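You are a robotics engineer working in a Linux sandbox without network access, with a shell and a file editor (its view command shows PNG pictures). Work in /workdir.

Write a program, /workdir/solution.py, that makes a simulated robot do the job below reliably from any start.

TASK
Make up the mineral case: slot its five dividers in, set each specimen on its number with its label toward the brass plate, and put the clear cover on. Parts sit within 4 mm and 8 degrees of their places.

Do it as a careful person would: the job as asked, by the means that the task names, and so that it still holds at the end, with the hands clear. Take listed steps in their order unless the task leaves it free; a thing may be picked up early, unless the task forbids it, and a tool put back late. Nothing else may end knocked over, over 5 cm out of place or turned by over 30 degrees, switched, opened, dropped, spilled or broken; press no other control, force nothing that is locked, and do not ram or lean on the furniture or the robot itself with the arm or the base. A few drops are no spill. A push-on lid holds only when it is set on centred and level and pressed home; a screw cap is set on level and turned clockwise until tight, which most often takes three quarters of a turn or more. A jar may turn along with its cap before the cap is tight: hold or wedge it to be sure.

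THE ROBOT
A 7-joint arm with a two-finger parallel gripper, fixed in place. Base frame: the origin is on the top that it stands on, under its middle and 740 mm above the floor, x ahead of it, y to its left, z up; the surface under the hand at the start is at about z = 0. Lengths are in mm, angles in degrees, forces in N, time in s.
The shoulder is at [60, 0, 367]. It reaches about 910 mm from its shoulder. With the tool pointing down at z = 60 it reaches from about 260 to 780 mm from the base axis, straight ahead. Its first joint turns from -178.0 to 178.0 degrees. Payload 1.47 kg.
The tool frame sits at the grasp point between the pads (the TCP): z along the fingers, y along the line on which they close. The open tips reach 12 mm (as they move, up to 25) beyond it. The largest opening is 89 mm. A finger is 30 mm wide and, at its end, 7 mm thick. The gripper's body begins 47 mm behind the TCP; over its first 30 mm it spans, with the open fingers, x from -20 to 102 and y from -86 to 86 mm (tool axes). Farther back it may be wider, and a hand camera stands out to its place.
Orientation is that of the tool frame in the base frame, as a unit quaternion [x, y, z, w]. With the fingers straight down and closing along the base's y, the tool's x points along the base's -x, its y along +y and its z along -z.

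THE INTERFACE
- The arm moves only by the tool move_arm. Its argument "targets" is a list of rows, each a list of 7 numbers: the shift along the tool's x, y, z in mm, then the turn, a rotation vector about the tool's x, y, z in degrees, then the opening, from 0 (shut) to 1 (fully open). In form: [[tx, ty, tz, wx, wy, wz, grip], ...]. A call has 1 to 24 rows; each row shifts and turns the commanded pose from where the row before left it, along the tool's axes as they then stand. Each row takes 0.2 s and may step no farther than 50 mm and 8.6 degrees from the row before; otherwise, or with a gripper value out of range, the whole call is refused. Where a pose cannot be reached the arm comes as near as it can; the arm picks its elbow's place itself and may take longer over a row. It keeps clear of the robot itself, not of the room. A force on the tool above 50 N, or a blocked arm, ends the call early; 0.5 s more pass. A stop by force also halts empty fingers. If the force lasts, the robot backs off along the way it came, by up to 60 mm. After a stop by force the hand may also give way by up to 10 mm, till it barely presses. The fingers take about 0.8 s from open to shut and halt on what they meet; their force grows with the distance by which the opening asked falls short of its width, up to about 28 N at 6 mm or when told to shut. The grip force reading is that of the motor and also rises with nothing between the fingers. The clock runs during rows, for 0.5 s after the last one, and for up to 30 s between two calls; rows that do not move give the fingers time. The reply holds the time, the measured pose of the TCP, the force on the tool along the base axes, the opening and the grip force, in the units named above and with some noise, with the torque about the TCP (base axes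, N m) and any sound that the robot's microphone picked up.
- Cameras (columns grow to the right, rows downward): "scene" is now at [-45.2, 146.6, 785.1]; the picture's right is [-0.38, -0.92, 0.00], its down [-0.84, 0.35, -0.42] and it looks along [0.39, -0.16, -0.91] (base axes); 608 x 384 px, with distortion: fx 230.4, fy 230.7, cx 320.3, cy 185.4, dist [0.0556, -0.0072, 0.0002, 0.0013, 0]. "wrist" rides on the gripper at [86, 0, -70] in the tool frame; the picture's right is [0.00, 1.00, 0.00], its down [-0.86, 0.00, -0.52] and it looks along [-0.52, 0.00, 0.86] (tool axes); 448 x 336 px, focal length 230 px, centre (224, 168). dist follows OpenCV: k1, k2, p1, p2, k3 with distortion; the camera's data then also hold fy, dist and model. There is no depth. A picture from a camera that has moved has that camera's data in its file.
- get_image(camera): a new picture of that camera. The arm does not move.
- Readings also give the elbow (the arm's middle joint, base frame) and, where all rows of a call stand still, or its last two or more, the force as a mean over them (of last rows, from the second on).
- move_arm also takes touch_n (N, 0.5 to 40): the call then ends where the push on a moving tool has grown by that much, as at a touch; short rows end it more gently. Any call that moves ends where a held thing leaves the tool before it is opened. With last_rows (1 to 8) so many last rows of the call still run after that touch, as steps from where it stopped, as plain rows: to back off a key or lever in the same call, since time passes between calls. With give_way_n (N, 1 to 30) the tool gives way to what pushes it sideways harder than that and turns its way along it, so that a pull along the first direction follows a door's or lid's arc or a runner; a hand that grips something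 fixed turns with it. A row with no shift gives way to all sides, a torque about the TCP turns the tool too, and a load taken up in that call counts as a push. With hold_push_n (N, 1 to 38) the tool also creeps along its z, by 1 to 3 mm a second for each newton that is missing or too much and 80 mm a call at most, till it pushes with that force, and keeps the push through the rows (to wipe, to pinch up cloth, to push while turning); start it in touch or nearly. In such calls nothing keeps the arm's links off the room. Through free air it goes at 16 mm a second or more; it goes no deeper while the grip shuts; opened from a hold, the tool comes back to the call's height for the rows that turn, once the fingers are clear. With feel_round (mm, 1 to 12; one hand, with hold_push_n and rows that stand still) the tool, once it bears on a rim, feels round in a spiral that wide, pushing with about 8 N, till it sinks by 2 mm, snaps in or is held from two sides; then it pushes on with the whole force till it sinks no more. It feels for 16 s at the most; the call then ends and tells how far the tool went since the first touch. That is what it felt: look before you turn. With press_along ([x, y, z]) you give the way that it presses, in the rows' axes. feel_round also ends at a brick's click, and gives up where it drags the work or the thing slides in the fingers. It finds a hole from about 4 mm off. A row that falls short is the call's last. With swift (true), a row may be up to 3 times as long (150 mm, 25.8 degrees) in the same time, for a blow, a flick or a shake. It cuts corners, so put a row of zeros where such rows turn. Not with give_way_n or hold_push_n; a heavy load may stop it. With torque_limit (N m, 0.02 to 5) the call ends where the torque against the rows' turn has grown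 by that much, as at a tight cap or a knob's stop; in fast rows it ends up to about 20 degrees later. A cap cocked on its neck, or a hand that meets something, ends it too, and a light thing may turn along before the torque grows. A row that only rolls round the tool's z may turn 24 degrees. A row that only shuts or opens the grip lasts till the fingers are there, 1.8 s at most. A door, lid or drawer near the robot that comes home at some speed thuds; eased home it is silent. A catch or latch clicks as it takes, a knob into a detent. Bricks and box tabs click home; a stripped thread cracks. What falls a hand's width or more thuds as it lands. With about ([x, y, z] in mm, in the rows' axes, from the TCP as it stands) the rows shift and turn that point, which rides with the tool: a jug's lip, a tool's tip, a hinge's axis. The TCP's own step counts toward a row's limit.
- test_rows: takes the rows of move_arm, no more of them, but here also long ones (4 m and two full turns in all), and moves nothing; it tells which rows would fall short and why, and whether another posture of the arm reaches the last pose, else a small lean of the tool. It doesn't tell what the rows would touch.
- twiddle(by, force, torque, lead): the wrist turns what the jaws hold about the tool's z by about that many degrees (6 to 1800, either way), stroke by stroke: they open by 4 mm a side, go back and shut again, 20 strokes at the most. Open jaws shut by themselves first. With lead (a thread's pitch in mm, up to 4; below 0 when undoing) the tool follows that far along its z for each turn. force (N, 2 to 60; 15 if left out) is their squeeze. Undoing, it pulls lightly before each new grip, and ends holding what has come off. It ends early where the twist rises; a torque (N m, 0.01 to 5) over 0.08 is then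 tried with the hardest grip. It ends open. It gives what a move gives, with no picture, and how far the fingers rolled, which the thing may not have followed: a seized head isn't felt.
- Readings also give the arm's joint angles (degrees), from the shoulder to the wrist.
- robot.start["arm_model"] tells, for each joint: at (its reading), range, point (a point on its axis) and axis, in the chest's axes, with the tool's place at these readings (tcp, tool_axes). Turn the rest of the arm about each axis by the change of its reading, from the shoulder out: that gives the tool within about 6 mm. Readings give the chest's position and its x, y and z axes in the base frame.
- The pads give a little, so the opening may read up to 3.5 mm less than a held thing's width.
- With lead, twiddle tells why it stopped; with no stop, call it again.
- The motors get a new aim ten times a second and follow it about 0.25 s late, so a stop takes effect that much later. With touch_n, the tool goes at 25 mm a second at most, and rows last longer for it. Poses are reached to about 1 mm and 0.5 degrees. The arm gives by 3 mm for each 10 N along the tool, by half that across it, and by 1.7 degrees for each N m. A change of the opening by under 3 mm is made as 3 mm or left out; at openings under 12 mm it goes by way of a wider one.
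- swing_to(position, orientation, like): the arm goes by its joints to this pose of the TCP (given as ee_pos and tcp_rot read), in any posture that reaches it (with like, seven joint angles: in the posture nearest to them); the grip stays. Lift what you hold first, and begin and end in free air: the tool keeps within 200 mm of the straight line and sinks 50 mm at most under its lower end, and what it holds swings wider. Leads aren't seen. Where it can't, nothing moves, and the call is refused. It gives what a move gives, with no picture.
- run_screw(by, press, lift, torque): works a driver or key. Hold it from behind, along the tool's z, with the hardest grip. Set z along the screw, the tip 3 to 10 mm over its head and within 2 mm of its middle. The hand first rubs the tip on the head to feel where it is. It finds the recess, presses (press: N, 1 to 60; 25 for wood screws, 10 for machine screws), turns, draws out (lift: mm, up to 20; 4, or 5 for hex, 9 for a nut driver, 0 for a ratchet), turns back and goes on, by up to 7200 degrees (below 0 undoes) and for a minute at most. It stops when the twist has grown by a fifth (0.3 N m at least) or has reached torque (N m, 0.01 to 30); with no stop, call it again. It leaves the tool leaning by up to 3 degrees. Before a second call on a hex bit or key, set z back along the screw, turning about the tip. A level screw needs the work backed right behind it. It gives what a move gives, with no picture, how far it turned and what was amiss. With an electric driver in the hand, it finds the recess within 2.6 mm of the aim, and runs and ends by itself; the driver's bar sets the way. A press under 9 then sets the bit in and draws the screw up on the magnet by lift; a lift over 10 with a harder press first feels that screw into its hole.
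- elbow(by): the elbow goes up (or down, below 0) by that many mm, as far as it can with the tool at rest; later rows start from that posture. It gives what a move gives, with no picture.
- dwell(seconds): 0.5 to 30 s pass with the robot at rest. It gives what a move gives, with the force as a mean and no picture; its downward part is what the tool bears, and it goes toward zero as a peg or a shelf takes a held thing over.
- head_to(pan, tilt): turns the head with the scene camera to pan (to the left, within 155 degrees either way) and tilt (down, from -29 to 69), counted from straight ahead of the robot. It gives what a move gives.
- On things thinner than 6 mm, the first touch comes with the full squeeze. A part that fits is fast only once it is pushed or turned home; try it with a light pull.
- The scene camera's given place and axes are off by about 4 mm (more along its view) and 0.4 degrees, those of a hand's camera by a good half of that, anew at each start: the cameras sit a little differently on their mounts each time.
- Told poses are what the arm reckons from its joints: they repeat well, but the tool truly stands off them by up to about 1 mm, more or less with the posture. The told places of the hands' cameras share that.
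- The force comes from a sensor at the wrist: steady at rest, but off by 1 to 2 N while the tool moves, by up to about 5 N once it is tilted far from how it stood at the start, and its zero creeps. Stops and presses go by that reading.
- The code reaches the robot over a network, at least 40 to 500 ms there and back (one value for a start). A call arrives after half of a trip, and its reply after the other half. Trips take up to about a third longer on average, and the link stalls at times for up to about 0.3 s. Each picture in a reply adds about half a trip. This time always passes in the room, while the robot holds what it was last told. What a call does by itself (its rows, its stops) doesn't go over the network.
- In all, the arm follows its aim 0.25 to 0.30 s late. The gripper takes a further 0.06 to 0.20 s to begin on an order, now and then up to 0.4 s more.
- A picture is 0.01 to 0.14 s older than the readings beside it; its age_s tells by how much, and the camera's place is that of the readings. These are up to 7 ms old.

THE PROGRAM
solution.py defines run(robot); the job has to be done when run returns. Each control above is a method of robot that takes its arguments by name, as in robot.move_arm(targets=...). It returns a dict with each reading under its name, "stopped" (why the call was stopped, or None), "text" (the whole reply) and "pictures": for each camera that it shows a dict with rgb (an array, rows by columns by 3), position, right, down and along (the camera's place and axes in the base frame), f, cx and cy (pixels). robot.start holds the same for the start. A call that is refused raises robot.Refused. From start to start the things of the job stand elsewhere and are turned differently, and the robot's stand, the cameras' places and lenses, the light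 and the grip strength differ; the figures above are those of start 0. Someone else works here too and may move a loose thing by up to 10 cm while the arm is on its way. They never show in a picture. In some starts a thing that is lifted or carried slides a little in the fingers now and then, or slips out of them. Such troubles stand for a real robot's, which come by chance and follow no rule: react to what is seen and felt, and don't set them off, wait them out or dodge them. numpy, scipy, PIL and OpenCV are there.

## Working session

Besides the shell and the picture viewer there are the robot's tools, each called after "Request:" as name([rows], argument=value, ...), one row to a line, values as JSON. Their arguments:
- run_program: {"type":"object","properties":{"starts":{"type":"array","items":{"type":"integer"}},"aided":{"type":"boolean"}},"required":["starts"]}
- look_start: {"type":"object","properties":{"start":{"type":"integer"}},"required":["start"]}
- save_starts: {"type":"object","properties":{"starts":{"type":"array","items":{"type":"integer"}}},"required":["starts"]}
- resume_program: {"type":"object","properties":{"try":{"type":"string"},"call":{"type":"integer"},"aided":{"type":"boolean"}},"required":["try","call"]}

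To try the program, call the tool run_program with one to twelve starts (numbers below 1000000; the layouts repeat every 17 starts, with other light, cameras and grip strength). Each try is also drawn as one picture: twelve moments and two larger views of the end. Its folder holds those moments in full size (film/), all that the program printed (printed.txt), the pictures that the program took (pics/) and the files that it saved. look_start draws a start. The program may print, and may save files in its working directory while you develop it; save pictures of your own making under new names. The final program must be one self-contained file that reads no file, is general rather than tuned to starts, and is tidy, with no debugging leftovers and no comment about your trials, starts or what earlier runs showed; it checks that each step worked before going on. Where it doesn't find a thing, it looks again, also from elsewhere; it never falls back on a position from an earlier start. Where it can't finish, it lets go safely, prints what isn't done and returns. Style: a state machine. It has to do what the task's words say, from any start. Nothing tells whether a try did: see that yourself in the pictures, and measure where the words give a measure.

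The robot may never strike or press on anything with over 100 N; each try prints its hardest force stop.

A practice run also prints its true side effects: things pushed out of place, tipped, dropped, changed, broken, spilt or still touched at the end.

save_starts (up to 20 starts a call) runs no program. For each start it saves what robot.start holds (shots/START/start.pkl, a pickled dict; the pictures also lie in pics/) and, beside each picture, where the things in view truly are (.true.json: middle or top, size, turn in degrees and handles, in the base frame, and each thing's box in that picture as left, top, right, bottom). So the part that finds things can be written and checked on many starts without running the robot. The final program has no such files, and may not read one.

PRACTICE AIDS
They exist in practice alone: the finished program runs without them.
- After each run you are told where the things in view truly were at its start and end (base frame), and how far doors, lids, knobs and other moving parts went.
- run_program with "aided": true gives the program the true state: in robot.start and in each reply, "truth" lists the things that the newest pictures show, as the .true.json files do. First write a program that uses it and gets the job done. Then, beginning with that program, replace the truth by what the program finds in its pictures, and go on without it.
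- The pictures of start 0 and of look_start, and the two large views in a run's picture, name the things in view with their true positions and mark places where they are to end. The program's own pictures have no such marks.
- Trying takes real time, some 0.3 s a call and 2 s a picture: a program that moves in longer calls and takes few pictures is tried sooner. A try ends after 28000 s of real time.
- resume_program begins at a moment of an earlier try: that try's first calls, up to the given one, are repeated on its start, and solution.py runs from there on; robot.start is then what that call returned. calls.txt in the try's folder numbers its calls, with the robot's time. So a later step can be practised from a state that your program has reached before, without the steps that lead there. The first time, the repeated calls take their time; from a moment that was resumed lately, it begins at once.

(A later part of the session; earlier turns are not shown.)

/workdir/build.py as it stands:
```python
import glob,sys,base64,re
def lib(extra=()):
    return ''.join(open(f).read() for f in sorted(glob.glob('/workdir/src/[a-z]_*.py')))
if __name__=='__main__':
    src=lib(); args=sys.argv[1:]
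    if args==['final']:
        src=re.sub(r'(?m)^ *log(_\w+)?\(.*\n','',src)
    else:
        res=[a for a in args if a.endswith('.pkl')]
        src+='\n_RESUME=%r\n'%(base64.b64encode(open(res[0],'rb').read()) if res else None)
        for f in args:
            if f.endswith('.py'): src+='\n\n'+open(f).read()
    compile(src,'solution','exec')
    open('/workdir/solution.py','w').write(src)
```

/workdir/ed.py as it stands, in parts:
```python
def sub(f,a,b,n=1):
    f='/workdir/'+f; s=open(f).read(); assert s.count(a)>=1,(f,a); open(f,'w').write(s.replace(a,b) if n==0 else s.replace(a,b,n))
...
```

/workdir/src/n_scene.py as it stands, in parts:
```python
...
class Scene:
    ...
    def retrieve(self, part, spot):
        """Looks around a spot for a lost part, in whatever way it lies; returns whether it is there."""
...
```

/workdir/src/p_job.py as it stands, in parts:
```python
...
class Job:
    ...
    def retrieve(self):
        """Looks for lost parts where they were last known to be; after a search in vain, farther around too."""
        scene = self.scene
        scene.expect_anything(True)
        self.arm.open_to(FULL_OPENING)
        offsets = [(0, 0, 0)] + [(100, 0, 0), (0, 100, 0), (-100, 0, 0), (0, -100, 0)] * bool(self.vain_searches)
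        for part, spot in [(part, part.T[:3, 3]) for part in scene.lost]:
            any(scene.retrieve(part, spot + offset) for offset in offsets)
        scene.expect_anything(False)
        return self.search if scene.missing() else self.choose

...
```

```bash
cd /workdir && cat src/g_plan.py; cat runs/033_start138/log.txt | cut -c1-220 | head -60; ls runs/033_start138 runs/033_start138/film
```

```text
# ---------------------------------------------------------------- choosing views and grips

FINGER_HALF = 15.0
CARRY_HEIGHT = 58.0     # of a carried part's underside above the table
STAND_OFF = 55.0        # how far the hand waits behind a grip, with the part in view


def viewpoints(room, target, distance, gap, leans, yaws, near):
    """Postures from which the hand camera sees a point from this distance, easiest first: (cost, angles)."""
    sight = CAMERA_IN_TOOL[:3, :3] @ unit(np.array([0, -0.1, 1]))
    around = target + 28 * np.array([(1, 0, 0), (-1, 0, 0), (0, 1, 0), (0, -1, 0)])
    found = []
    for rank, lean in enumerate(leans):
        for yaw in yaws:
            R = tool_down(yaw, lean)
            eye = target - distance * R @ sight
            T = pose(R, eye - R @ CAMERA_IN_TOOL[:3, 3])
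            if room.clearance_at(T, gap, 12) > 6 and not room.hidden(eye, around).any():
                best = room.posture([T], near)
                if best is not None:
                    found.append((best[0] + 0.6 * rank, best[1]))
    return sorted(found, key=lambda view: view[0])


def loosened(width):
    """The opening that lets go of a thing of this width."""
    return max(width + 6, 12.5)


class Grip:
    """A way to hold a part: the tool's pose in the part's frame, the width pinched, and a cost.

    The fingers' lowest corner is at the height given, and their ends pass through the upright line at place;
    they should do so below firm. early is how far above its seat the part is let go, to spare the dividers.
    On a fallen part all this holds in another frame, and rest tells how the part is turned when it is set down.
    """

    def __init__(self, place, yaw, lean, lowest, width, cost, firm=np.inf, early=0.0, frame=np.eye(4), rest=np.eye(3)):
        R = tool_down(yaw, lean)
        from_corner = FINGER_HALF if width < 5 else max(6.0, FINGER_HALF - abs(lean) / 4)
        crossing = np.array([*place, lowest + from_corner * abs(R[2, 0])])
        tip = crossing + np.sign(lean) * (FINGER_HALF - from_corner) * R[:, 0]
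        self.T = frame @ pose(R, tip - tip_reach(width) * R[:, 2])
        self.place, self.lean, self.width, self.early, self.rest = place, lean, width, early, rest
        self.opening, self.release = width + (11 if width < 5 else 14), loosened(width)
        self.cost = cost + ((lean - 3) / 17) ** 2 + 2 * max(0, crossing[2] - firm)

    def is_among(self, others):
        return any(np.abs((self.T - other.T) * (20, 20, 20, 1)).max() < 4 for other in others)


def grips(part, rough=False):
    """The ways to hold a part, best first; rough adds some that will do to fetch a specimen from a tight spot."""
    leans = (0, 10, -10, 20, -20, 30, -30, 40, -40, 50, -50, 60, -60)
    if part.kind == 'specimen':
        _, firm, pinches = CRYSTALS[part.number]
        low, high = BASE_HEIGHT + 3, DIVIDER_HEIGHT + 1.7
        ways = [((0, CRYSTAL_Y), yaw + turn, lean, lowest, width, cost + extra, firm, early)
                for yaw, width, cost in pinches for turn in (0, 180) for lean in leans
                for lowest, early, extra in ((low, 0, 0), (high, 0, 0.5), (high - 3, 3, 1.2), (low, high - low, 2.2))]
        if rough:
            ways += [((0, 0), yaw + askew, lean, 2.5, 2 * BASE_HALF + abs(askew) / 3, 1 + abs(askew) / 2)
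                     for yaw in range(0, 360, 90) for askew in (0, 12, -12) for lean in leans + (45, 55, 65)]
            ways += [((0, CRYSTAL_Y), yaw + turn, lean, low, width + 2, cost + 6, firm)
                     for yaw, width, cost in pinches for turn in (15, -15, 165, 195) for lean in leans + (55,)]
    elif part.kind == 'cover':
        ways = [((0, 0), yaw, lean, COVER_TOP + 3, 2 * KNOB_RADIUS, 0.3 * (yaw % 90 > 0))
                for yaw in range(0, 360, 30) for lean in leans[:9]]
    else:
        places = (0, 12, -12, 24, -24) if part.kind == 'short' else (0, PITCH, -PITCH, 2 * PITCH, -2 * PITCH)
        ways = [((x, 0), yaw, lean, lowest, 2 * DIVIDER_HALF, 3 * (x / places[3]) ** 2 + extra)
                for x in places for yaw in (0, 180) for lean in leans[:9]
                for lowest, extra in ((8, abs(lean) / 12), (3.5, 1.0)) if lowest < 5 or abs(lean) < 25]
    return sorted((Grip(*way) for way in ways), key=lambda grip: grip.cost)


def stray_grips(part):
    """The ways to hold a fallen part, best first.

    A toppled specimen is taken by its base and set down tipped: so little that it comes to stand, or else
    on its side. A divider that lies flat is taken by its edges.
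    """
    ways = grips(part, rough=True) if tilt_of(part.T) < 55 else []
    if part.kind == 'specimen':
        ways += [Grip((0, 0), 0, 0, -7, 2 * BASE_HALF, cost + x / 12 + ((side * (lean - tip) - 10) / 20) ** 2,
                      frame=upright(0, 0, BASE_HEIGHT / 2, yaw) @ pose(rot(1, side * lean), (side * x, 0, 0)),
                      rest=rot(1, -side * tip) @ rot(2, -yaw))
                 for yaw in range(0, 360, 90) for side in (1, -1) for x in (6, 12, 18)
                 for tip, cost in ((28, 0), (38, 1.5), (100, 18)) for lean in range(tip - 20, tip + 66, 7)]
        ways += [Grip((0, 0), turn, 0, 19.5 if yaw % 90 else 15.5, BASE_HEIGHT, cost,
                      frame=upright(0, 0, BASE_HEIGHT / 2, yaw) @ pose(rot(0, -90)), rest=rot(0, tip) @ rot(2, -yaw))
                 for yaw in range(0, 360, 45) for turn in (0, 180) for tip, cost in ((44, 13), (95, 20))]
    elif part.kind in HALF_LENGTH:
        places = np.r_[0, 8, np.arange(18, HALF_LENGTH[part.kind], 12)]
        ways += [Grip((x, 0), yaw, lean, lowest, DIVIDER_HEIGHT, cost + abs(x) / 12 + 5 * (abs(x) > 8) + 7 * (lean != 0),
                      frame=pose(rot(0, roll), (0, 0, DIVIDER_HEIGHT / 2)), rest=rot(0, -roll))
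                 for x in np.union1d(places, -places) for yaw in (0, 180) for roll in (90, -90) for lean in (0, 20, -20, 40)
                 for lowest, cost in ((-3, 4), (0.7, 7), (1.8, 16))]
    for grip in ways:
        T = part.T @ grip.T
        grip.cost += ((180 - tilt_of(T)) / 20) ** 2 + 12 * T[2, 1] ** 2
    return sorted((grip for grip in ways if tilt_of(part.T @ grip.T) > 114), key=lambda grip: grip.cost)


def by_edges(part, grip):
    return part.kind in HALF_LENGTH and grip.width == DIVIDER_HEIGHT


def backed(T, distance):
    return T @ pose(p=(0, 0, -distance))


def all_clear(room, poses, gap, margin, ignore=(), load=None):
    """Whether the hand can go straight through these poses."""
    way = [between(A, B, share) for A, B in zip(poses, poses[1:]) for share in (0, 0.15, 0.4, 0.7)] + poses[-1:]
    way = np.array(way)
    return room.hand_clearance(way[:, :3, :3], way[:, :3, 3], gap, margin, ignore, load).min() > 0


class Reach:
    """The hand's way to a grip or a seat and out again: its poses and the arm's posture at the first."""

    def __init__(self, poses, cost, q):
        self.poses, self.cost, self.q = poses, cost, q


def reach_to_take(room, part, at, grip, near):
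    """How to come to a part that stands at a pose, and lift it; None if that can't be done."""
    T = at @ grip.T
    before = backed(T, STAND_OFF)
    if not all_clear(room, [before, T], grip.opening, 1.5, (part,)):
        return None
    load = apply(inv(grip.T), part.outline())
    rise = room.table + CARRY_HEIGHT - part.lowest(at)
    slanted = [[raised(T, up), backed(raised(T, up), back)] for up in (14, 5) for back in (45, 90)]
    for lift in [[raised(T, rise)]] + slanted:
        if all_clear(room, [T] + lift, grip.width, 1.5, (part,)) and all_clear(room, lift, grip.width, 4, (part,), load):
            best = room.posture([before, T] + lift, near)
            if best is not None:
                return Reach([before, T] + lift, best[0] + len(lift) - 1, best[1])
    return None


def reach_to_set(room, part, at, hold, grip, near):
    """How to lower a part, held with the tool at hold in its frame, to a pose; None if that can't be done."""
    at = raised(at, grip.early)
    T = at @ hold
    for height in (CARRY_HEIGHT, CARRY_HEIGHT - 14):
        above = raised(T, room.table + height + 6 * (part.kind == 'cover') - part.lowest(at))
        if (all_clear(room, [above, T], grip.release, 0.3, (part,))
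                and all_clear(room, [above], grip.width, 6, (part,), apply(inv(hold), part.outline()))):
            best = room.posture([above, T], near)
            if best is not None:
                return Reach([above, T], *best)
    return None


def can_carry(room, part, grip, take, put):
    """Whether the part can be kept upright on the way, which is in doubt where the forearm has to roll far."""
    lifted = follow(take.q, take.poses[-1])[0][0]
    load = apply(inv(grip.T), part.outline())
    return abs(lifted[4] - put.q[4]) < 90 or room.route(lifted, put.q, grip.width, load, spreads=(60,)) is not None


def turned_seats(part, seat):
    """The poses in which a part fits its seat: all but the specimens go in either way round."""
    return [seat] if part.kind == 'specimen' else [seat, seat @ upright(0, 0, 0, 180)]


class Plan:
    def __init__(self, cost, grip, take, goal, final):
        self.cost, self.grip, self.take, self.goal, self.final = cost, grip, take, goal, final


def direct_plan(room, part, at, seat, near):
    """The easiest single grip that brings a part from a pose to its seat, or None."""
    best = None
    for grip in grips(part):
        if best is not None and grip.cost + 1 > best.cost:
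            break
        if at is part.T and grip.is_among(part.shunned):
            continue
        take = reach_to_take(room, part, at, grip, near)
        for goal in turned_seats(part, seat) if take else ():
            put = reach_to_set(room, part, goal, grip.T, grip, take.q)
            if put is None or (best is not None and grip.cost + take.cost + put.cost >= best.cost):
                continue
            if can_carry(room, part, grip, take, put):
                best = Plan(grip.cost + take.cost + put.cost, grip, take, goal, True)
    return best


def free_spots(room, part, near):
    """Places on the bench with room to set a part down and take it again, nearest to a pose first."""
    grid = plane_grid(room.bench, 1100, 700, 30).reshape(-1, 3)
    size = np.linalg.norm(part.slabs()[0][1][:2])
    radius = np.linalg.norm(grid[:, :2] - SHOULDER[:2], axis=1)
    spare = np.full(len(grid), np.inf)
    for box in [boxes[0] for name, boxes in room.things.items() if name is not part] + room.pegs:
        spare = np.minimum(spare, box.distance(grid))
    good = room.on_bench(grid, 100) & (radius > 300) & (radius < 600) & (spare > min(size, 70) + 28)
    cost = np.linalg.norm(grid - near[:3, 3], axis=1) + 2 * np.abs(radius - 430) - 3 * np.minimum(spare, size + 60)
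    spots = []
    for spot in grid[good][np.argsort(cost[good])]:
        if all(np.linalg.norm(spot - other) > 70 for other in spots):
            spots.append(spot)
    return spots


def resting_poses(room, part, hold, grip, near_pose, near):
    """Free poses on the bench at which a held part can be set down."""
    for spot in free_spots(room, part, near_pose)[:5]:
        found = []
        for yaw in range(0, 360, 30):
            at = upright(*spot, yaw) @ pose(grip.rest, -part.lowest(pose(grip.rest)) * UP)
            if room.things_distance(apply(at, part.outline()) + 14 * UP, (part,)).min() > 13:
                put = reach_to_set(room, part, at, hold, grip, near)
                if put is not None:
                    found.append((put.cost, yaw, at))
        yield from (at for *_, at in sorted(found, key=lambda rest: rest[:2])[:3])


def make_plan(room, part, seat, near):
    """A plan that brings a part to its seat, or else to a spot from which a second grip does; or None."""
    direct = direct_plan(room, part, part.T, seat, near)
    if direct is not None and direct.cost < 14:
        return direct
    takes = []
    for grip in grips(part, rough=True):
        if takes and grip.cost > min(take[0] for take in takes):
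            break
        take = None if grip.is_among(part.shunned) else reach_to_take(room, part, part.T, grip, near)
        if take is not None:
            takes.append((grip.cost + take.cost, grip, take))
    if takes:
        cost, grip, take = min(takes, key=lambda option: option[0])
        for at, _ in zip(resting_poses(room, part, grip.T, grip, part.T, take.q), range(4)):
            second = direct_plan(room, part, at, seat, near)
            if second is not None and (direct is None or second.cost + 5 < direct.cost):
                return Plan(cost + second.cost, grip, take, at, False)
    return direct


def plan_to_right(room, part, near):
    """A plan that brings a fallen part to a free spot on the bench, as upright as may be; or None."""
    for spare in (None, 7):
        for grip in stray_grips(part):
            grip.opening = grip.opening if spare is None else max(grip.width + spare, grip.release)
            take = None if grip.is_among(part.shunned) else reach_to_take(room, part, part.T, grip, near)
            for at in resting_poses(room, part, grip.T, grip, part.T, take.q) if take else ():
                return Plan(grip.cost + take.cost, grip, take, at, False)
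    return None


def plan_to_drag(room, part, near):
    """A plan that draws a flat divider, under the shut fingers, to where there is more room beside it; or None."""
    if part.kind not in HALF_LENGTH or abs(part.T[2, 1]) < 0.97:
        return None
    top = apply(part.T, part.outline()) + 2 * UP
    beside = [box for box in room.solids(top[0], 300) + room.pegs
              if box not in room.things[part] and box.high[2] > top[:, 2].mean()]

    def room_beside(offset):
        return np.min([box.distance(top + offset) for box in beside] + [np.full(len(top), 16)], axis=0)

    offsets = [length * rot(2, yaw)[:, 0] for length in (16, 28) for yaw in range(0, 360, 20)]
    offsets = [offset for offset in offsets if min(room_beside(share * offset).min() for share in (0.3, 0.6, 1)) > 0]
    for offset in sorted(offsets, key=lambda offset: -room_beside(offset).mean())[:4]:
        for grip in stray_grips(part):
            at = raised(shifted(part.T @ grip.T, 3 * unit(offset)), 3)
            poses = [backed(at, STAND_OFF), at, shifted(at, offset), raised(shifted(at, offset), STAND_OFF)]
            if all_clear(room, poses, 0, 1.5, (part,)) and (best := room.posture(poses, near)):
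                return Plan(best[0], None, Reach(poses, *best), shifted(part.T, offset), False)
    return None


def tipping_postures(room, part, hold, near):
    """Postures over free spots in which the fingers point a little upward, a held divider's top edge uppermost."""
    sideways = pose(rot(0, -105 * np.sign(hold[2, 1])))
    load, options = apply(inv(hold), part.outline()), []
    for spot in free_spots(room, part, tool_pose(near))[:6]:
        for height in (240, 300, 360):
            for yaw in range(0, 360, 30):
                T = pose(tool_down(yaw), spot + height * UP) @ sideways
                best = room.posture([T], near) if room.clearance_at(T, 30, 20, load=load) > 0 else None
                options += [(best[0] + height / 60, best[1])] if best else []
    return [q for _, q in sorted(options, key=lambda option: option[0])]


def head_room(room, case):
    """How far the cover stays from the robot's plate, the walls and the leaflet as it comes down on the case."""
    rim = apply(case, Part('cover', None).outline())
    return min(room.fixed_distance(rim + FLOOR * UP).min(), stand_distance(rim * (1, 1, 0) + PLATE.T[2, 3] * UP).min())


def plan_to_shift(room, case, origin, contents, near):
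    """A plan that slides the case, pinched at a wall, to where it has more head room; or None.

    The case stays within a short way of origin; contents are the parts that are in it.
    """
    own = ('case', *contents)
    others = room.pegs + [boxes[0] for name, boxes in room.things.items() if name not in own]
    plinth = plane_grid(room.things['case'][0].T, *2 * room.things['case'][0].half[:2] + 3, 4)
    options = []
    for length in range(12, 40, 3):
        for offset in length * rot(2, np.arange(0, 360, 20))[:, :, 0]:
            goal = shifted(case, offset)
            spare = min(box.distance(plinth + offset).min() for box in others)
            if spare > 1 and apart(goal, origin) < 40 and head_room(room, goal) > max(head_room(room, case), 0) + 6:
                options.append((length / 3 - min(head_room(room, goal), 25) - min(spare, 20) / 2, goal))
    ways = [((x, side * (WALLS[3] + WELL[3]) / 2), yaw, abs(x) / 30)
            for x in (0, -PITCH, PITCH) for side in (1, -1) for yaw in (0, 180)]
    holds = [Grip(place, yaw, lean, FLOOR + 3, WALLS[3] - WELL[3], cost) for place, yaw, cost in ways
             for lean in (0, 10, -10, 20, -20)]
    for _, goal in sorted(options, key=lambda option: option[0])[:3]:
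        plans = []
        for grip in holds:
            poses = [backed(case @ grip.T, STAND_OFF), case @ grip.T, goal @ grip.T, raised(goal @ grip.T, STAND_OFF)]
            if all_clear(room, poses[:2], grip.opening, 1.5, ('case',)) and all_clear(room, poses[1:], grip.opening, 1.5, own):
                best = room.posture(poses, near)
                plans += [Plan(grip.cost + best[0], grip, Reach(poses, *best), goal, False)] if best else []
        if plans:
            return min(plans, key=lambda plan: plan.cost)
    return None
[0] STATE choose 
[0] STATE pick_up a short divider
[0] STATE drag a short divider
[5] NOTE dragged [-14.1   5.4  -2.4] [ 2.  -1.3  3. ]
[6] STATE recover a short divider
[8] STATE retrieve 
[17]   case 0.69 423 [-0.2  0.   0.1 -0.  -0.   0.1] far 0.69 [-0.2  0.   0.1 -0.  -0.   0.1] err [-0.4  0.8  0.5 -0.2]
[23] NOTE stray a short divider 1.12 (array([239.7, 418.2,  16.2]), 87, array([-0. , -0.3, -0.3, 10.8, 87.1, 84. ]))
[23] STATE choose 
[23] STATE pick_up a short divider
[23] plan a short divider RIGHT (np.float64(-0.0), 0) 0 18.00 90.00 7.90
[27]   reached [ 0.5 -0.   3.4] [ 0.   0.1 -0.9] None
[28]   closed 18.00 18.00 [-0.1  0.  -0.8]
[29] STATE tip_over a short divider
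[33] NOTE tipped 2.80 [ 10.7 343.9 238.2]
[34]   tipped err [ -6.8 -12.    2.9  -0.   15.1 105. ]
[34] STATE stand_up a short divider
[37]   stood -0.63 [ 0.1 -0.3 -0.2] 2.80
[42] STATE recover a short divider
[43] STATE retrieve 
[58] NOTE stray a short divider 1.17 (array([  4.3, 433.5,  -1.2]), 0, array([-0.7,  0.6, -0.2, -0.1,  0.4,  0. ]))
[62] STATE choose 
[62] plan a short divider (0, 0) 0 3.00 0.62 True
[62] STATE approach a short divider
[65]   standoff 0.73 29 [ 0.2 -0.1 -0.   0.   0.  -0.1] err [-0.4  0.5 -0.1 -0.1  0.   0. ]
[65] STATE take a short divider
[68]   between 0.67 22 [-0.1  0.3 -0.1  0.   0.   0.2] err [-0.5  0.8 -0.1  0.1  0.   0. ]
[69]   closed 2.80 3.00 [ 0.2 -0.5 -0.5]
[70]   on table 0.65 8 [-0.1 -0.   0.   0.   0.  -0.1] turned 0.65 [-0.1 -0.   0.   0.   0.  -0.1] err [-0.5  0.5 -0.1 -0.2  0.   0. ] or [-0.5  0.5 -0.1 -0.2  0.   0. ]
[72]   hold 0.37 8 [-0.1  0.2 -0.1 -0.  -0.  -0.1] slid 0.37 8 [-0.1  0.2 -0.5 -0.1  0.1 -0.1] gap 2.80 err [-0.4 -0.1 -0.4 -0.2  0.   0. ] then [-0.6  0.1 -0.5 -0.2  0.1  0. ] or [-0.5  0.  -0.9 -0.2  0.1  0. ]
[72] STATE carry a short divider
[73] STATE aim a short divider
[74]   hold 0.48 8 [ 0.1 -0.1  0.   0.   0.   0.1] slid 0.48 8 [ 0.  -0.   0.3 -0.   0.1  0.1] gap 2.80 err [-0.2  1.  -0.2 -0.3  0.2  0. ] then [-0.1  0.9 -0.2 -0.2  0.2  0. ] or [-0.2  0.9  0.1 -0.2  0.3  0. ]
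[74]   case 0.75 420 [ 0.2 -0.1 -0.1  0.  -0.  -0. ] far 0.75 [ 0.2 -0.1 -0.1  0.  -0.  -0. ] err [-0.5  0.6  0.3 -0.3]
[74] STATE set_down a short divider
[78]   down (0, 0) [ 0.4 -0.1  0.1] [ 0.3 -0.1 -0.3] 2.80
[78] STATE let_go a short divider
[81]   case 0.73 433 [ 0.3 -0.1 -0.1  0.  -0.   0. ] far 0.73 [ 0.3 -0.1 -0.1  0.  -0.   0. ] err [-0.5  0.3  0.3 -0.3]
[81]   seat a short divider 0.59 27 [-0.1 -0.1  0.   0.  -0.  -0.1] None err [-0.2  0.5 -0.1 -0.3  0.   0. ]
[81] STATE choose a short divider
[81] plan a long divider (0, 0) 0 3.00 0.62 True
[81] STATE approach a long divider
[84]   standoff 0.38 40 [-0.  -0.6 -0.   0.  -0.   0.6] err [11.2 -0.1  7.9  0.   0.  90. ]
[84] SETBACK it is gone [310.  342.4  86.4]
[84] STATE recover a long divider
[85] STATE retrieve 
[94]   case 0.74 532 [-0.1  0.5  0.4 -0.   0.   0. ] far 0.74 [-0.1  0.5  0.4 -0.   0.   0. ] err [ 0.   0.4  0.8 -0.3]
[101] NOTE stray a long divider 1.05 (array([307.8, 343.3,   0.8]), 89, array([-0.2,  0.3,  1. ,  0.2, 89.2, 90. ]))
[101] STATE choose 
[101] STATE pick_up a long divider
[101] plan a long divider RIGHT (np.float64(114.0), 0) 20 18.00 90.00 31.63
[105]   reached [0.1 0.2 2.9] [ 0.2 -0.6 -0.3] stopped in row 18: the force on the tool changed by as much as was asked; the commanded pose now lies on the row's line, as far along as the tool got
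[106]   closed 18.00 18.00 [0.7 0.  0.5]
[107] STATE stand_up a long divider
[113]   stood -1.92 [ 0.  -0.2 -0.1] 18.00
[116] STATE recover a long divider
[117] STATE retrieve 
[133] NOTE stray a long divider 1.21 (array([  3.8, 433.7,   1.1]), 91, array([ 0. ,  0.2,  1. ,  0.1, 90.6, 90. ]))
[133] STATE choose 
[133] STATE pick_up a long divider
runs/033_start138:
calls.txt
film
film.png
log.txt
pics
printed.txt
rec0000.pkl
rec0150.pkl
solution.py
state0000.pkl
state0023.pkl
state0062.pkl
state0081.pkl
state0101.pkl
state0133.pkl
state0174.pkl
trace.txt

runs/033_start138/film:
00_0s.png
01_65s.png
02_90s.png
03_140s.png
04_177s.png
05_248s.png
06_309s.png
07_431s.png
08_536s.png
09_744s.png
10_874s.png
11_974s.png
```

```bash
cd /workdir && cat devwrap.py dropper2.py bd.sh rv.sh ev.py show.sh; cat runs/033_start138/log.txt | cut -c1-200 | sed -n 60,140p | grep -v '  case\|  hold\|on table'
```

```text
import pickle as _pickle, time as _time
_LOG=open('log.txt','w'); np.set_printoptions(precision=1,suppress=True,linewidth=220)
def log(*a): print('[%d]'%SPY.n,*[('%.2f'%x if isinstance(x,(float,np.floating)) else x) for x in a],file=_LOG,flush=True)
class _Spy:
    def __init__(s,r): s.r=r; s.start=r.start; s.Refused=r.Refused; s.rec=[('start',{},r.start)]; s.n=0; s.truth=[]; s.seen=[]; s.f=open('trace.txt','w')
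    def __getattr__(s,name):
        def call(**kw):
            try: o=getattr(s.r,name)(**kw)
            except s.Refused as e:
                print('   REFUSED',name,e,file=s.f,flush=True); raise
            s.n+=1; s.rec.append((name,kw,o))
            if 'truth' in o and name=='get_image': s.truth=o['truth']; s.seen=o['truth']+s.seen[:400]
            if 'ee_pos' in o: print(s.n,name,o['t'],o['ee_pos'],'q',np.round(o['joint angles']).astype(int).tolist(),'F',o['wrist_force'],o['wrist_torque'],'gap',o['finger_gap'],o['grasp_force'],(o['stopped'] or '')[:90],[l for l in o['text'].split('\n') if 'sound' in l or 'hear' in l] or '',file=s.f,flush=True)
            else: print(s.n,name,o['text'][:200],file=s.f,flush=True)
            return o
        return call
_run=run
def run(robot):
    global SPY
    SPY=_Spy(robot)
    try: _resume(SPY) if _RESUME else _run(SPY)
    except Exception:
        import traceback; log(traceback.format_exc()); print('CRASH')
    finally:
        for k in range(0,len(SPY.rec),150): _pickle.dump(SPY.rec[k:k+150],open('rec%04d.pkl'%k,'wb'))

def err(p,T=None,recent=False):
    T=p.T if T is None else T
    key=MINERALS[p.number][0] if p.kind=='specimen' and p.number is not None else p.kind
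    c=[t for t in (SPY.truth if recent else SPY.seen) if key in t['name'] and ('cover' in t['name'])==(key=='cover')]
    if not c: return None
    t=min(c,key=lambda t:np.linalg.norm(t['centre'][:2]-T[:2,3])) if key in('short','specimen') else c[0]
    h=t['size'][2]/2
    return np.r_[apply(T,(0,0,(CRYSTALS[p.number][0]/2 if p.kind=='specimen' and p.number is not None else h)))-t['centre'],wrap(yaw_of(T)-t['yaw'],360 if p.kind=='specimen' else 180),tilt_of(T),t['tilt']]
def log_parts(S):
    for p in S.parts: log(' ',p,p.T[:3,3],round(yaw_of(p.T),1),len(p.pictures),err(p))
def log_state(J):
    S=J.scene
    _pickle.dump(dict(bench=S.room.bench,leaflet=S.room.leaflet.__dict__,case=S.case,digits=S.digits,scale=S.scale,mount=J.arm.mount,q=J.arm.q,grip=J.arm.grip,parts=[(p.kind,p.number,p.T,p.seated) for p in S.parts],fallen=[p.fallen for p in S.parts],lost=[(p.kind,p.number,p.T) for p in S.lost]),open('state%04d.pkl'%SPY.n,'wb'))

def _resume(robot):
    import base64
    d=_pickle.loads(base64.b64decode(_RESUME))
    J=Job.__new__(globals().get('Dropper',Job)); J.arm=arm=Arm(robot); arm.mount=d['mount']; arm.grip=d['grip']
    _fb,_P=find_bench,Picture
    globals()['find_bench']=lambda p:(1,d['bench']); globals()['Picture']=lambda *a,**k:None
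    st=robot.start; robot.start=dict(st,pictures=dict(scene=None,wrist=None))
    J.__init__(robot); globals()['find_bench']=_fb; globals()['Picture']=_P
    J.arm.mount=d['mount']; J.arm.grip=d['grip']; S=J.scene; S.room.slack=0; S.room.set_pegs(); S.room.leaflet.__dict__=d['leaflet']; S.scale=d['scale']; S.shapes=make_shapes(S.scale)
    S.expect_anything(False); S.digits=d['digits']; S.case=S.case_origin=d['case']; S.place_case(d['case'])
    for k,n,T,seated in d['parts']:
        p=Part(k,T); p.number=n; p.seated=seated; S.parts.append(p); S.place(p,T)
    for p,f in zip(S.parts,d.get('fallen',[])): p.fallen=f
    for k,n,T in d.get('lost',[]): p=Part(k,T); p.number=n; S.lost.append(p)
    J.hints=[S.case[:3,3]]; J.run(J.choose)

def err_case(T):
    c=[t for t in SPY.truth if t['name']=='mineral case']
    return np.r_[apply(T,(0,-6,9.5))-c[0]['centre'],wrap(yaw_of(T)-c[0]['yaw'])] if c else None
def log_picture(J,tag):
    J.arm.picture(); log('  '+tag,'err',err(J.part,J.arm.T@inv(J.hold) if J.hold is not None else None,True))

def log_end(S):
    out=[]
    for p in S.parts:
        e=err(p,S.seat(p),True)
        if e is None: out.append(str(p)+' unseen')
        elif p.kind=='cover' or np.linalg.norm(e[:3])>2.8 or abs(e[3])>4 or e[5]>2: out.append((str(p),np.round(e,1).tolist()))
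    return out
class Dropper(Job):
    def __init__(s,robot):
        Job.__init__(s,robot); s.rng=np.random.default_rng(int(abs(robot.start['pictures']['scene']['f'])*1000)); s.mode=_MODE; s.count={}
    def carry(s):
        part,arm,scene,room,rng=s.part,s.arm,s.scene,s.room,s.rng
        key=(part.kind,part.number)
        if key in s.count or not s.plan.final: return Job.carry(s)
        s.count[key]=1; k=sum(c[0]==part.kind for c in s.count)
        where={'A':dict(short=[None,'case','pegs','case'],long=[rng.choice(['case','case','pegs'])],specimen=['topple','case','end']),
               'B':dict(short=[None]*4,long=[None],specimen=[None]*5+['case','topple','case','case','case'],cover=['case'])}[s.mode][part.kind]
        where=where[min(k,len(where))-1]
        if where is None: return Job.carry(s)
        if where=='end': log('DONE',log_end(scene)[:0]); return s.give_up
        for _ in range(60):
            if where=='case': spot=apply(scene.case,(rng.uniform(-120,120),rng.uniform(-50,50),0)) if part.kind!='cover' else apply(scene.case,(rng.uniform(-60,60),rng.uniform(-40,40),0))
            elif where=='pegs': spot=apply(room.bench,(rng.uniform(-100,100),rng.uniform(10,100),0))
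            else:
                sp=free_spots(room,part,scene.case); spot=sp[rng.integers(min(6,len(sp)))]
            T=upright(*spot[:2],room.table+CARRY_HEIGHT+6,rng.uniform(0,360))@s.hold
            if where=='topple': T=raised(T,15)@pose(rot(1,rng.choice([-1,1])*rng.uniform(50,80)))@pose(rot(0,rng.uniform(-20,20)))
            v=rot(2,rng.uniform(0,360))@(rng.uniform(0,25),0,0); A=shifted(T,-2.5*v); B=shifted(T,2.5*v)
            best=room.posture([A,B],arm.q)
            if best is None or best[0]>7 or not all_clear(room,[A,B],arm.gap,5,(),scene.load): continue
            if where=='topple':
                arm.line(raised(arm.T,40))
                if not arm.travel(room,best[1]): continue
            elif not arm.travel(room,best[1],scene.load): continue
            d=(arm.T[:3,:3].T@v).tolist(); g=min(1,(arm.gap+25)/89)
            arm.read(arm.robot.move_arm(targets=[d+[0,0,0,0]]*2+[d+[0,0,0,g]]*3)); break
        else:
            return Job.carry(s)
        arm.open_to(0); log('NOTE drop',where); raise Setback('dropped')
def _run(robot): Dropper(robot).run()
(echo "_MODE='$1'"; cat dropper2.py)>/tmp/d.py; python3 build.py devwrap.py /tmp/d.py
for d in runs/$1*; do echo "== $d"; grep -E "NOTE|RIGHT|SETBACK|reached|stood|tipped|Error|File|no way|no route|NOT IN|NO PLAN|DONE|found again F" $d/log.txt | grep -v "SETBACK dropped" | sed -E 's/  */ /g; s/\[ /[/g; s/array//g; s/np.float64//g; s/stopped in row.*/touch/; s/specimen [0-9]+ //; s/ divider//; s/NOTE //; s/[()]//g' | cut -c1-150; done
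import re,sys,glob
pat=re.compile("RIGHT|SETBACK|SLID|NOT IN|NO PLAN|no way|no route|refused|blocked|will not|Traceback|Error|touched|staged|found again|DONE|NOTE")
for f in sorted(glob.glob('/workdir/runs/'+sys.argv[1]+'*/log.txt')):
    out=[];last=None;part=''
    for l in open(f):
        if '] plan' in l: part=re.sub(r'.*plan (specimen \d+ \(|a |the )?(\w+).*\n',r'\2',l)
        m=pat.search(l)
        if not m: continue
        k=m[0]; n=l.split(']')[0][1:]
        if k==last and k in('blocked','refused','no route'): out[-1]+='+'; continue
        last=k; rest=re.sub(' +',' ',l[m.end():].strip())
        if k=='SETBACK': rest='SLIP' if 'left the' in rest else rest[:45]; out.append(f'{n} {part} {rest}')
        elif k=='found again': out+=['found '+rest[:5]] if out or 'False' in rest else []
        elif k in('DONE','NO PLAN','Error','NOTE','RIGHT'): out.append(f'{n} {k} {rest[:160]}')
        else: out.append(f'{n} {part} {k}')
    print('==',f.split('/')[-2],'; '.join(out))
show () 
{ 
    awk -v a=$2 -v b=$3 '{n=substr($1,2)+0} n>=a&&n<=b' runs/$1*/log.txt | grep -v STATE | sed 's/  */ /g; s/\[ /[/g' | cut -c1-${4:-230}
}
[133] STATE pick_up a long divider
[133] plan a long divider RIGHT (np.float64(0.0), 0) 0 18.00 90.00 8.35
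[137]   reached [-0.1  0.3  3.2] [ 0.4 -0.6 -0.3] stopped in row 18: the force on the tool changed by as much as was asked; the commanded pose now lies on the row's line, as far along as the tool got
[138]   closed 18.00 18.00 [0.3 0.1 0.3]
[139] STATE tip_over a long divider
[140] refused [  67.1   16.9   23.   129.4  -11.7   35.7 -131.9] [ 99.5  69.2  15.2  65.2 -23.2 152.8  87. ] 2
[145] NOTE tipped 2.80 [ 10.4 344.1 238.9]
[146]   tipped err [  5.8  -9.    2.5   0.2  14.7 105. ]
[146] STATE stand_up a long divider
[149]   stood -0.83 [ 0.1 -0.3  0. ] 2.80
[154] STATE recover a long divider
[155] STATE retrieve 
[170] NOTE stray a long divider 1.13 (array([  4.8, 433.2,  -1.5]), 0, array([-0.2,  0.2, -0.5, -0.3,  0.2,  0. ]))
[174] STATE choose 
[174] plan a long divider (0, 0) 0 3.00 1.20 True
[174] STATE approach a long divider
[177]   standoff 0.72 40 [ 0.   0.1  0.   0.  -0.  -0.1] err [-0.5 -0.  -0.1 -0.3  0.   0. ]
[177] STATE take a long divider
[180]   between 0.69 24 [ 0.  -0.1  0.1  0.  -0.   0. ] err [-0.5 -0.1 -0.1 -0.3  0.   0. ]
[181]   closed 2.80 3.00 [ 0.2 -0.7 -0.1]
[184] STATE carry a long divider
[185] STATE aim a long divider
[186] STATE set_down a long divider
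[190]   down (0, 0) [0.1 0.3 1.1] [-0.4 -1.4  1.6] 2.80
[190] STATE let_go a long divider
[193]   seat a long divider 0.65 40 [ 0.   0.3  0.1 -0.  -0.  -0.1] None err [-0.1  0.7 -0.1 -0.3  0.   0. ]
[193] STATE choose a long divider
[193] STATE report a long divider
```

```bash
cd /workdir && head -3 runs/033_start138/calls.txt; cat runs/033_start138/printed.txt | head; cat > t49.py <<'E'
import pickle,glob,numpy as np,sys
np.set_printoptions(precision=1,suppress=True)
def load(d):
    r=[]
    for f in sorted(glob.glob(d+'/rec*.pkl')): r+=pickle.load(open(f,'rb'))
    return r
d=sys.argv[1]; key=sys.argv[2]; a,b=int(sys.argv[3]),int(sys.argv[4])
last={}
for n,(name,kw,o) in enumerate(load(d)):
    for t in o.get('truth',[]):
        if key in t['name']:
            v=np.r_[t['centre'],t['yaw'],t['tilt']]
            if t['name'] not in last or np.abs(last[t['name']]-v).max()>2:
                if a<=n<=b: print(n,name,t['name'],v)
            last[t['name']]=v
E
python3 t49.py runs/033_start138 divider 0 30; echo; python3 t49.py runs/032_start138 divider 0 600 | head -60
```

```text
1 3.0 s swing_to
2 3.3 s get_image
3 7.7 s swing_to
Not done: specimens (10 not in place), cover (1 not in place)
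0 start short divider [221. 283.  14.   4.   0.]
0 start short divider [219. 331.  14.   4.   0.]
0 start short divider [ 215.  379.   14. -176.    1.]
0 start short divider [232. 414.  17. -59.  84.]
0 start long divider [299. 343.   0. -90.  90.]
1 move_arm short divider [221. 283.  14.   4.   0.]
1 move_arm short divider [219. 331.  14.   4.   0.]
1 move_arm short divider [ 215.  379.   14. -176.    1.]
1 move_arm short divider [232. 414.  17. -59.  84.]
2 swing_to short divider [221. 283.  14.   4.   0.]
2 swing_to short divider [219. 331.  14.   4.   0.]
2 swing_to short divider [ 215.  379.   14. -176.    1.]
2 swing_to short divider [232. 414.  17. -59.  84.]
3 move_arm short divider [221. 283.  14.   4.   0.]
3 move_arm short divider [219. 331.  14.   4.   0.]
3 move_arm short divider [ 215.  379.   14. -176.    1.]
3 move_arm short divider [232. 414.  17. -59.  84.]
4 move_arm short divider [221. 283.  14.   4.   0.]
4 move_arm short divider [219. 331.  14.   4.   0.]
4 move_arm short divider [ 215.  379.   14. -176.    1.]
4 move_arm short divider [232. 414.  17. -59.  84.]
5 move_arm short divider [221. 283.  14.   4.   0.]
5 move_arm short divider [219. 331.  14.   4.   0.]
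5 move_arm short divider [ 215.  379.   14. -176.    1.]
5 move_arm short divider [232. 414.  17. -59.  84.]
6 move_arm short divider [221. 283.  14.   4.   0.]
6 move_arm short divider [219. 331.  14.   4.   0.]
6 move_arm short divider [ 215.  379.   14. -176.    1.]
6 move_arm short divider [232. 414.  17. -59.  84.]
7 move_arm short divider [221. 283.  14.   4.   0.]
7 move_arm short divider [219. 331.  14.   4.   0.]
7 move_arm short divider [ 215.  379.   14. -176.    1.]
7 move_arm short divider [232. 414.  17. -59.  84.]
8 move_arm short divider [221. 283.  14.   4.   0.]
8 move_arm short divider [219. 331.  14.   4.   0.]
8 move_arm short divider [ 215.  379.   14. -176.    1.]
8 move_arm short divider [232. 414.  17. -59.  84.]
9 move_arm short divider [221. 283.  14.   4.   0.]
9 move_arm short divider [219. 331.  14.   4.   0.]
9 move_arm short divider [ 215.  379.   14. -176.    1.]
9 move_arm short divider [232. 414.  17. -59.  84.]
10 swing_to short divider [221. 283.  14.   4.   0.]
10 swing_to short divider [219. 331.  14.   4.   0.]
10 swing_to short divider [ 215.  379.   14. -176.    1.]
10 swing_to short divider [232. 414.  17. -59.  84.]
11 get_image short divider [221. 283.  14.   4.   0.]
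11 get_image short divider [219. 331.  14.   4.   0.]
11 get_image short divider [ 215.  379.   14. -176.    1.]
11 get_image short divider [232. 414.  17. -59.  84.]
12 swing_to short divider [221. 283.  14.   4.   0.]
12 swing_to short divider [219. 331.  14.   4.   0.]
12 swing_to short divider [ 215.  379.   14. -176.    1.]
12 swing_to short divider [232. 414.  17. -59.  84.]
13 get_image short divider [221. 283.  14.   4.   0.]
13 get_image short divider [219. 331.  14.   4.   0.]
13 get_image short divider [ 215.  379.   14. -176.    1.]
13 get_image short divider [232. 414.  17. -59.  84.]
14 swing_to short divider [221. 283.  14.   4.   0.]
14 swing_to short divider [219. 331.  14.   4.   0.]
14 swing_to short divider [ 215.  379.   14. -176.    1.]
14 swing_to short divider [232. 414.  17. -59.  84.]
15 get_image short divider [221. 283.  14.   4.   0.]
15 get_image short divider [219. 331.  14.   4.   0.]
15 get_image short divider [ 215.  379.   14. -176.    1.]
15 get_image short divider [232. 414.  17. -59.  84.]
16 swing_to short divider [221. 283.  14.   4.   0.]
16 swing_to short divider [219. 331.  14.   4.   0.]
16 swing_to short divider [ 215.  379.   14. -176.    1.]
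16 swing_to short divider [232. 414.  17. -59.  84.]
17 get_image short divider [221. 283.  14.   4.   0.]
17 get_image short divider [219. 331.  14.   4.   0.]
17 get_image short divider [ 215.  379.   14. -176.    1.]
17 get_image short divider [232. 414.  17. -59.  84.]
18 swing_to short divider [221. 283.  14.   4.   0.]
18 swing_to short divider [219. 331.  14.   4.   0.]
18 swing_to short divider [ 215.  379.   14. -176.    1.]
18 swing_to short divider [232. 414.  17. -59.  84.]
19 get_image short divider [221. 283.  14.   4.   0.]
19 get_image short divider [219. 331.  14.   4.   0.]
19 get_image short divider [ 215.  379.   14. -176.    1.]
19 get_image short divider [232. 414.  17. -59.  84.]
20 swing_to short divider [221. 283.  14.   4.   0.]
20 swing_to short divider [219. 331.  14.   4.   0.]
20 swing_to short divider [ 215.  379.   14. -176.    1.]
20 swing_to short divider [232. 414.  17. -59.  84.]
21 get_image short divider [221. 283.  14.   4.   0.]
21 get_image short divider [219. 331.  14.   4.   0.]
21 get_image short divider [ 215.  379.   14. -176.    1.]
21 get_image short divider [232. 414.  17. -59.  84.]
22 swing_to short divider [221. 283.  14.   4.   0.]
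22 swing_to short divider [219. 331.  14.   4.   0.]
22 swing_to short divider [ 215.  379.   14. -176.    1.]
22 swing_to short divider [232. 414.  17. -59.  84.]
23 get_image short divider [221. 283.  14.   4.   0.]
23 get_image short divider [219. 331.  14.   4.   0.]
23 get_image short divider [ 215.  379.   14. -176.    1.]
23 get_image short divider [232. 414.  17. -59.  84.]
24 move_arm short divider [221. 283.  14.   4.   0.]
24 move_arm short divider [219. 331.  14.   4.   0.]
24 move_arm short divider [ 215.  379.   14. -176.    1.]
24 move_arm short divider [232. 414.  17. -59.  84.]
25 swing_to short divider [221. 283.  14.   4.   0.]
25 swing_to short divider [219. 331.  14.   4.   0.]
25 swing_to short divider [ 215.  379.   14. -176.    1.]
25 swing_to short divider [232. 414.  17. -59.  84.]
26 move_arm short divider [221. 283.  14.   4.   0.]
26 move_arm short divider [219. 331.  14.   4.   0.]
26 move_arm short divider [ 215.  379.   14. -176.    1.]
26 move_arm short divider [232. 414.  17. -59.  84.]
27 move_arm short divider [221. 283.  14.   4.   0.]
27 move_arm short divider [219. 331.  14.   4.   0.]
27 move_arm short divider [ 215.  379.   14. -176.    1.]
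27 move_arm short divider [232. 414.  17. -59.  84.]
28 move_arm short divider [221. 283.  14.   4.   0.]
28 move_arm short divider [219. 331.  14.   4.   0.]
28 move_arm short divider [ 215.  379.   14. -176.    0.]
28 move_arm short divider [232. 414.  17. -59.  85.]
29 move_arm short divider [221. 283.  14.   4.   0.]
29 move_arm short divider [219. 331.  14.   4.   0.]
29 move_arm short divider [ 215.  379.   14. -176.    0.]
29 move_arm short divider [233. 414.  72. -59.  85.]
30 swing_to short divider [221. 283.  14.   4.   0.]
30 swing_to short divider [219. 331.  14.   4.   0.]
30 swing_to short divider [ 215.  379.   14. -176.    0.]
30 swing_to short divider [  0. 325. 245. -30.  17.]

0 start short divider [390. 343.   8.   1.   0.]
0 start short divider [400. 399.   8.   7.   0.]
0 start short divider [403. 290.   8.  -1.   0.]
0 start short divider [410. 202.   8.  -4.   0.]
0 start long divider [309. 343.   8. -91.   0.]
1 swing_to short divider [390. 343.   8.   1.   0.]
1 swing_to short divider [400. 399.   8.   7.   0.]
1 swing_to short divider [403. 290.   8.  -1.   0.]
1 swing_to short divider [410. 202.   8.  -4.   0.]
2 get_image short divider [390. 343.   8.   1.   0.]
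2 get_image short divider [400. 399.   8.   7.   0.]
2 get_image short divider [403. 290.   8.  -1.   0.]
2 get_image short divider [410. 202.   8.  -4.   0.]
3 swing_to short divider [390. 343.   8.   1.   0.]
3 swing_to short divider [400. 399.   8.   7.   0.]
3 swing_to short divider [403. 290.   8.  -1.   0.]
3 swing_to short divider [410. 202.   8.  -4.   0.]
4 get_image short divider [390. 343.   8.   1.   0.]
4 get_image short divider [400. 399.   8.   7.   0.]
4 get_image short divider [403. 290.   8.  -1.   0.]
4 get_image short divider [410. 202.   8.  -4.   0.]
5 swing_to short divider [390. 343.   8.   1.   0.]
5 swing_to short divider [400. 399.   8.   7.   0.]
5 swing_to short divider [403. 290.   8.  -1.   0.]
5 swing_to short divider [410. 202.   8.  -4.   0.]
6 swing_to short divider [390. 343.   8.   1.   0.]
6 swing_to short divider [400. 399.   8.   7.   0.]
6 swing_to short divider [403. 290.   8.  -1.   0.]
6 swing_to short divider [410. 202.   8.  -4.   0.]
7 get_image short divider [390. 343.   8.   1.   0.]
7 get_image short divider [400. 399.   8.   7.   0.]
7 get_image short divider [403. 290.   8.  -1.   0.]
7 get_image short divider [410. 202.   8.  -4.   0.]
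8 swing_to short divider [390. 343.   8.   1.   0.]
8 swing_to short divider [400. 399.   8.   7.   0.]
8 swing_to short divider [403. 290.   8.  -1.   0.]
8 swing_to short divider [410. 202.   8.  -4.   0.]
9 get_image short divider [390. 343.   8.   1.   0.]
9 get_image short divider [400. 399.   8.   7.   0.]
9 get_image short divider [403. 290.   8.  -1.   0.]
9 get_image short divider [410. 202.   8.  -4.   0.]
10 swing_to short divider [390. 343.   8.   1.   0.]
10 swing_to short divider [400. 399.   8.   7.   0.]
10 swing_to short divider [403. 290.   8.  -1.   0.]
10 swing_to short divider [410. 202.   8.  -4.   0.]
11 get_image short divider [390. 343.   8.   1.   0.]
11 get_image short divider [400. 399.   8.   7.   0.]
11 get_image short divider [403. 290.   8.  -1.   0.]
11 get_image short divider [410. 202.   8.  -4.   0.]
12 swing_to short divider [390. 343.   8.   1.   0.]
12 swing_to short divider [400. 399.   8.   7.   0.]
12 swing_to short divider [403. 290.   8.  -1.   0.]
12 swing_to short divider [410. 202.   8.  -4.   0.]
13 get_image short divider [390. 343.   8.   1.   0.]
13 get_image short divider [400. 399.   8.   7.   0.]
13 get_image short divider [403. 290.   8.  -1.   0.]
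13 get_image short divider [410. 202.   8.  -4.   0.]
14 swing_to short divider [390. 343.   8.   1.   0.]
14 swing_to short divider [400. 399.   8.   7.   0.]
14 swing_to short divider [403. 290.   8.  -1.   0.]Traceback (most recent call last):
  File "/workdir/t49.py", line 14, in <module>
    if a<=n<=b: print(n,name,t['name'],v)
                ~~~~~^^^^^^^^^^^^^^^^^^^^
BrokenPipeError: [Errno 32] Broken pipe
```

```bash
cd /workdir && bash rv.sh 032_start138
```

```text
== runs/032_start138
[104] drop case
[121] stray a short 1.06 [233.5, 337.8, 11.9], 8, [0.2, -0.3, -0.2, -0.1, 8.5, 9. ]
[121] plan a short RIGHT 0, 0 0 3.00 0.00 1.40
[125] reached [0.1 -0.1 0.9] [-0.3 -0.1 0. ] None
[130] stood -1.73 [-0.5 -0.2 0.4] 2.80
[151] stray a short 1.11 [2.5, 433.7, -1.5], 0, [-0.5, -0.2, -0.5, 0.3, 0.4, 0. ]
[187] drop pegs
[204] stray a short 1.17 [342.5, 290.1, 1.9], 89, [-0.1, 0.4, 0.1, -1.6, 89.1, 91. ]
[204] plan a short RIGHT -0.0, 0 0 18.00 90.00 4.18
[208] reached [0.1 0.3 4.9] [-0.9 -0.5 0.4] touch
[219] tipped 2.80 [10.3 343.3 238.7]
[220] tipped err [0.2 -16.9 7.5 -0. 24.6 115. ]
[223] stood -0.93 [-0.6 -0.2 0.4] 2.80
[244] stray a short 1.16 [3.5, 433. , -1.5], 0, [-0.5, 0.1, -0.5, -0. , 0.3, 0. ]
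[257] SETBACK touch
[274] stray a short 1.13 [3.3, 431.8, -1.2], 0, [0.3, -0.1, -0.2, -0.4, 0.2, 0. ]
[310] drop case
[327] stray a short 1.11 [238.6, 417.7, 12.3], 19, [-0.3, -0.1, -0.2, 0.9, 19.4, 20. ]
[327] plan a short RIGHT 0, 0 0 3.00 0.00 3.67
[331] reached [0.1 -0.3 -0.5] [0.4 0.2 -0.2] None
[334] SETBACK the held thing left the tool; the commanded pose is now the measured one [70.1 435.3 84.5]
[351] stray a short 0.95 [132.3, 415.4, 0.3], 88, [0.4, -0.2, 0.6, -0.4, 88.4, 90. ]
```

```bash
cd /workdir && cat > e_.py <<'E'
from ed import *
sub('p_job','''            any(scene.retrieve(part, spot + offset) for offset in offsets)
''','''            for offset in offsets:
                if scene.retrieve(part, spot + offset):
                    break
''')
E
cat ed.py; python3 e_.py; cat > t49.py <<'E'
import pickle,glob,numpy as np,sys
np.set_printoptions(precision=1,suppress=True)
def load(d):
    r=[]
    for f in sorted(glob.glob(d+'/rec*.pkl')): r+=pickle.load(open(f,'rb'))
    return r
d=glob.glob('runs/'+sys.argv[1]+'*')[0]; key=sys.argv[2]; a,b=int(sys.argv[3]),int(sys.argv[4])
seen=[]
for n,(name,kw,o) in enumerate(load(d)):
    for t in o.get('truth',[]):
        if key in t['name']:
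            v=np.r_[t['centre'],t['yaw'],t['tilt']]
            if not any(np.abs(w-v).max()<=2 for w in seen):
                if a<=n<=b: print(n,name,t['name'],v)
                seen.append(v)
E
bash bd.sh B
```

```text
def sub(f,a,b,n=1):
    f='/workdir/'+f; s=open(f).read(); assert s.count(a)>=1,(f,a); open(f,'w').write(s.replace(a,b) if n==0 else s.replace(a,b,n))
def cut(f,a,b,new=''):
    f='/workdir/'+f; s=open(f).read(); i=s.index(a); j=s.index(b,i) if b else len(s); open(f,'w').write(s[:i]+new+s[j:])Traceback (most recent call last):
  File "/workdir/e_.py", line 2, in <module>
    sub('p_job','''            any(scene.retrieve(part, spot + offset) for offset in offsets)
    ~~~^^^^^^^^^^^^^^^^^^^^^^^^^^^^^^^^^^^^^^^^^^^^^^^^^^^^^^^^^^^^^^^^^^^^^^^^^^^^^^^^^^^^^^
    ''','''            for offset in offsets:
    ^^^^^^^^^^^^^^^^^^^^^^^^^^^^^^^^^^^^^^^^^
                    if scene.retrieve(part, spot + offset):
                    ^^^^^^^^^^^^^^^^^^^^^^^^^^^^^^^^^^^^^^^
                        break
                        ^^^^^
    ''')
    ^^^^
  File "/workdir/ed.py", line 2, in sub
    f='/workdir/'+f; s=open(f).read(); assert s.count(a)>=1,(f,a); open(f,'w').write(s.replace(a,b) if n==0 else s.replace(a,b,n))
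                       ~~~~^^^
FileNotFoundError: [Errno 2] No such file or directory: '/workdir/p_job'
```

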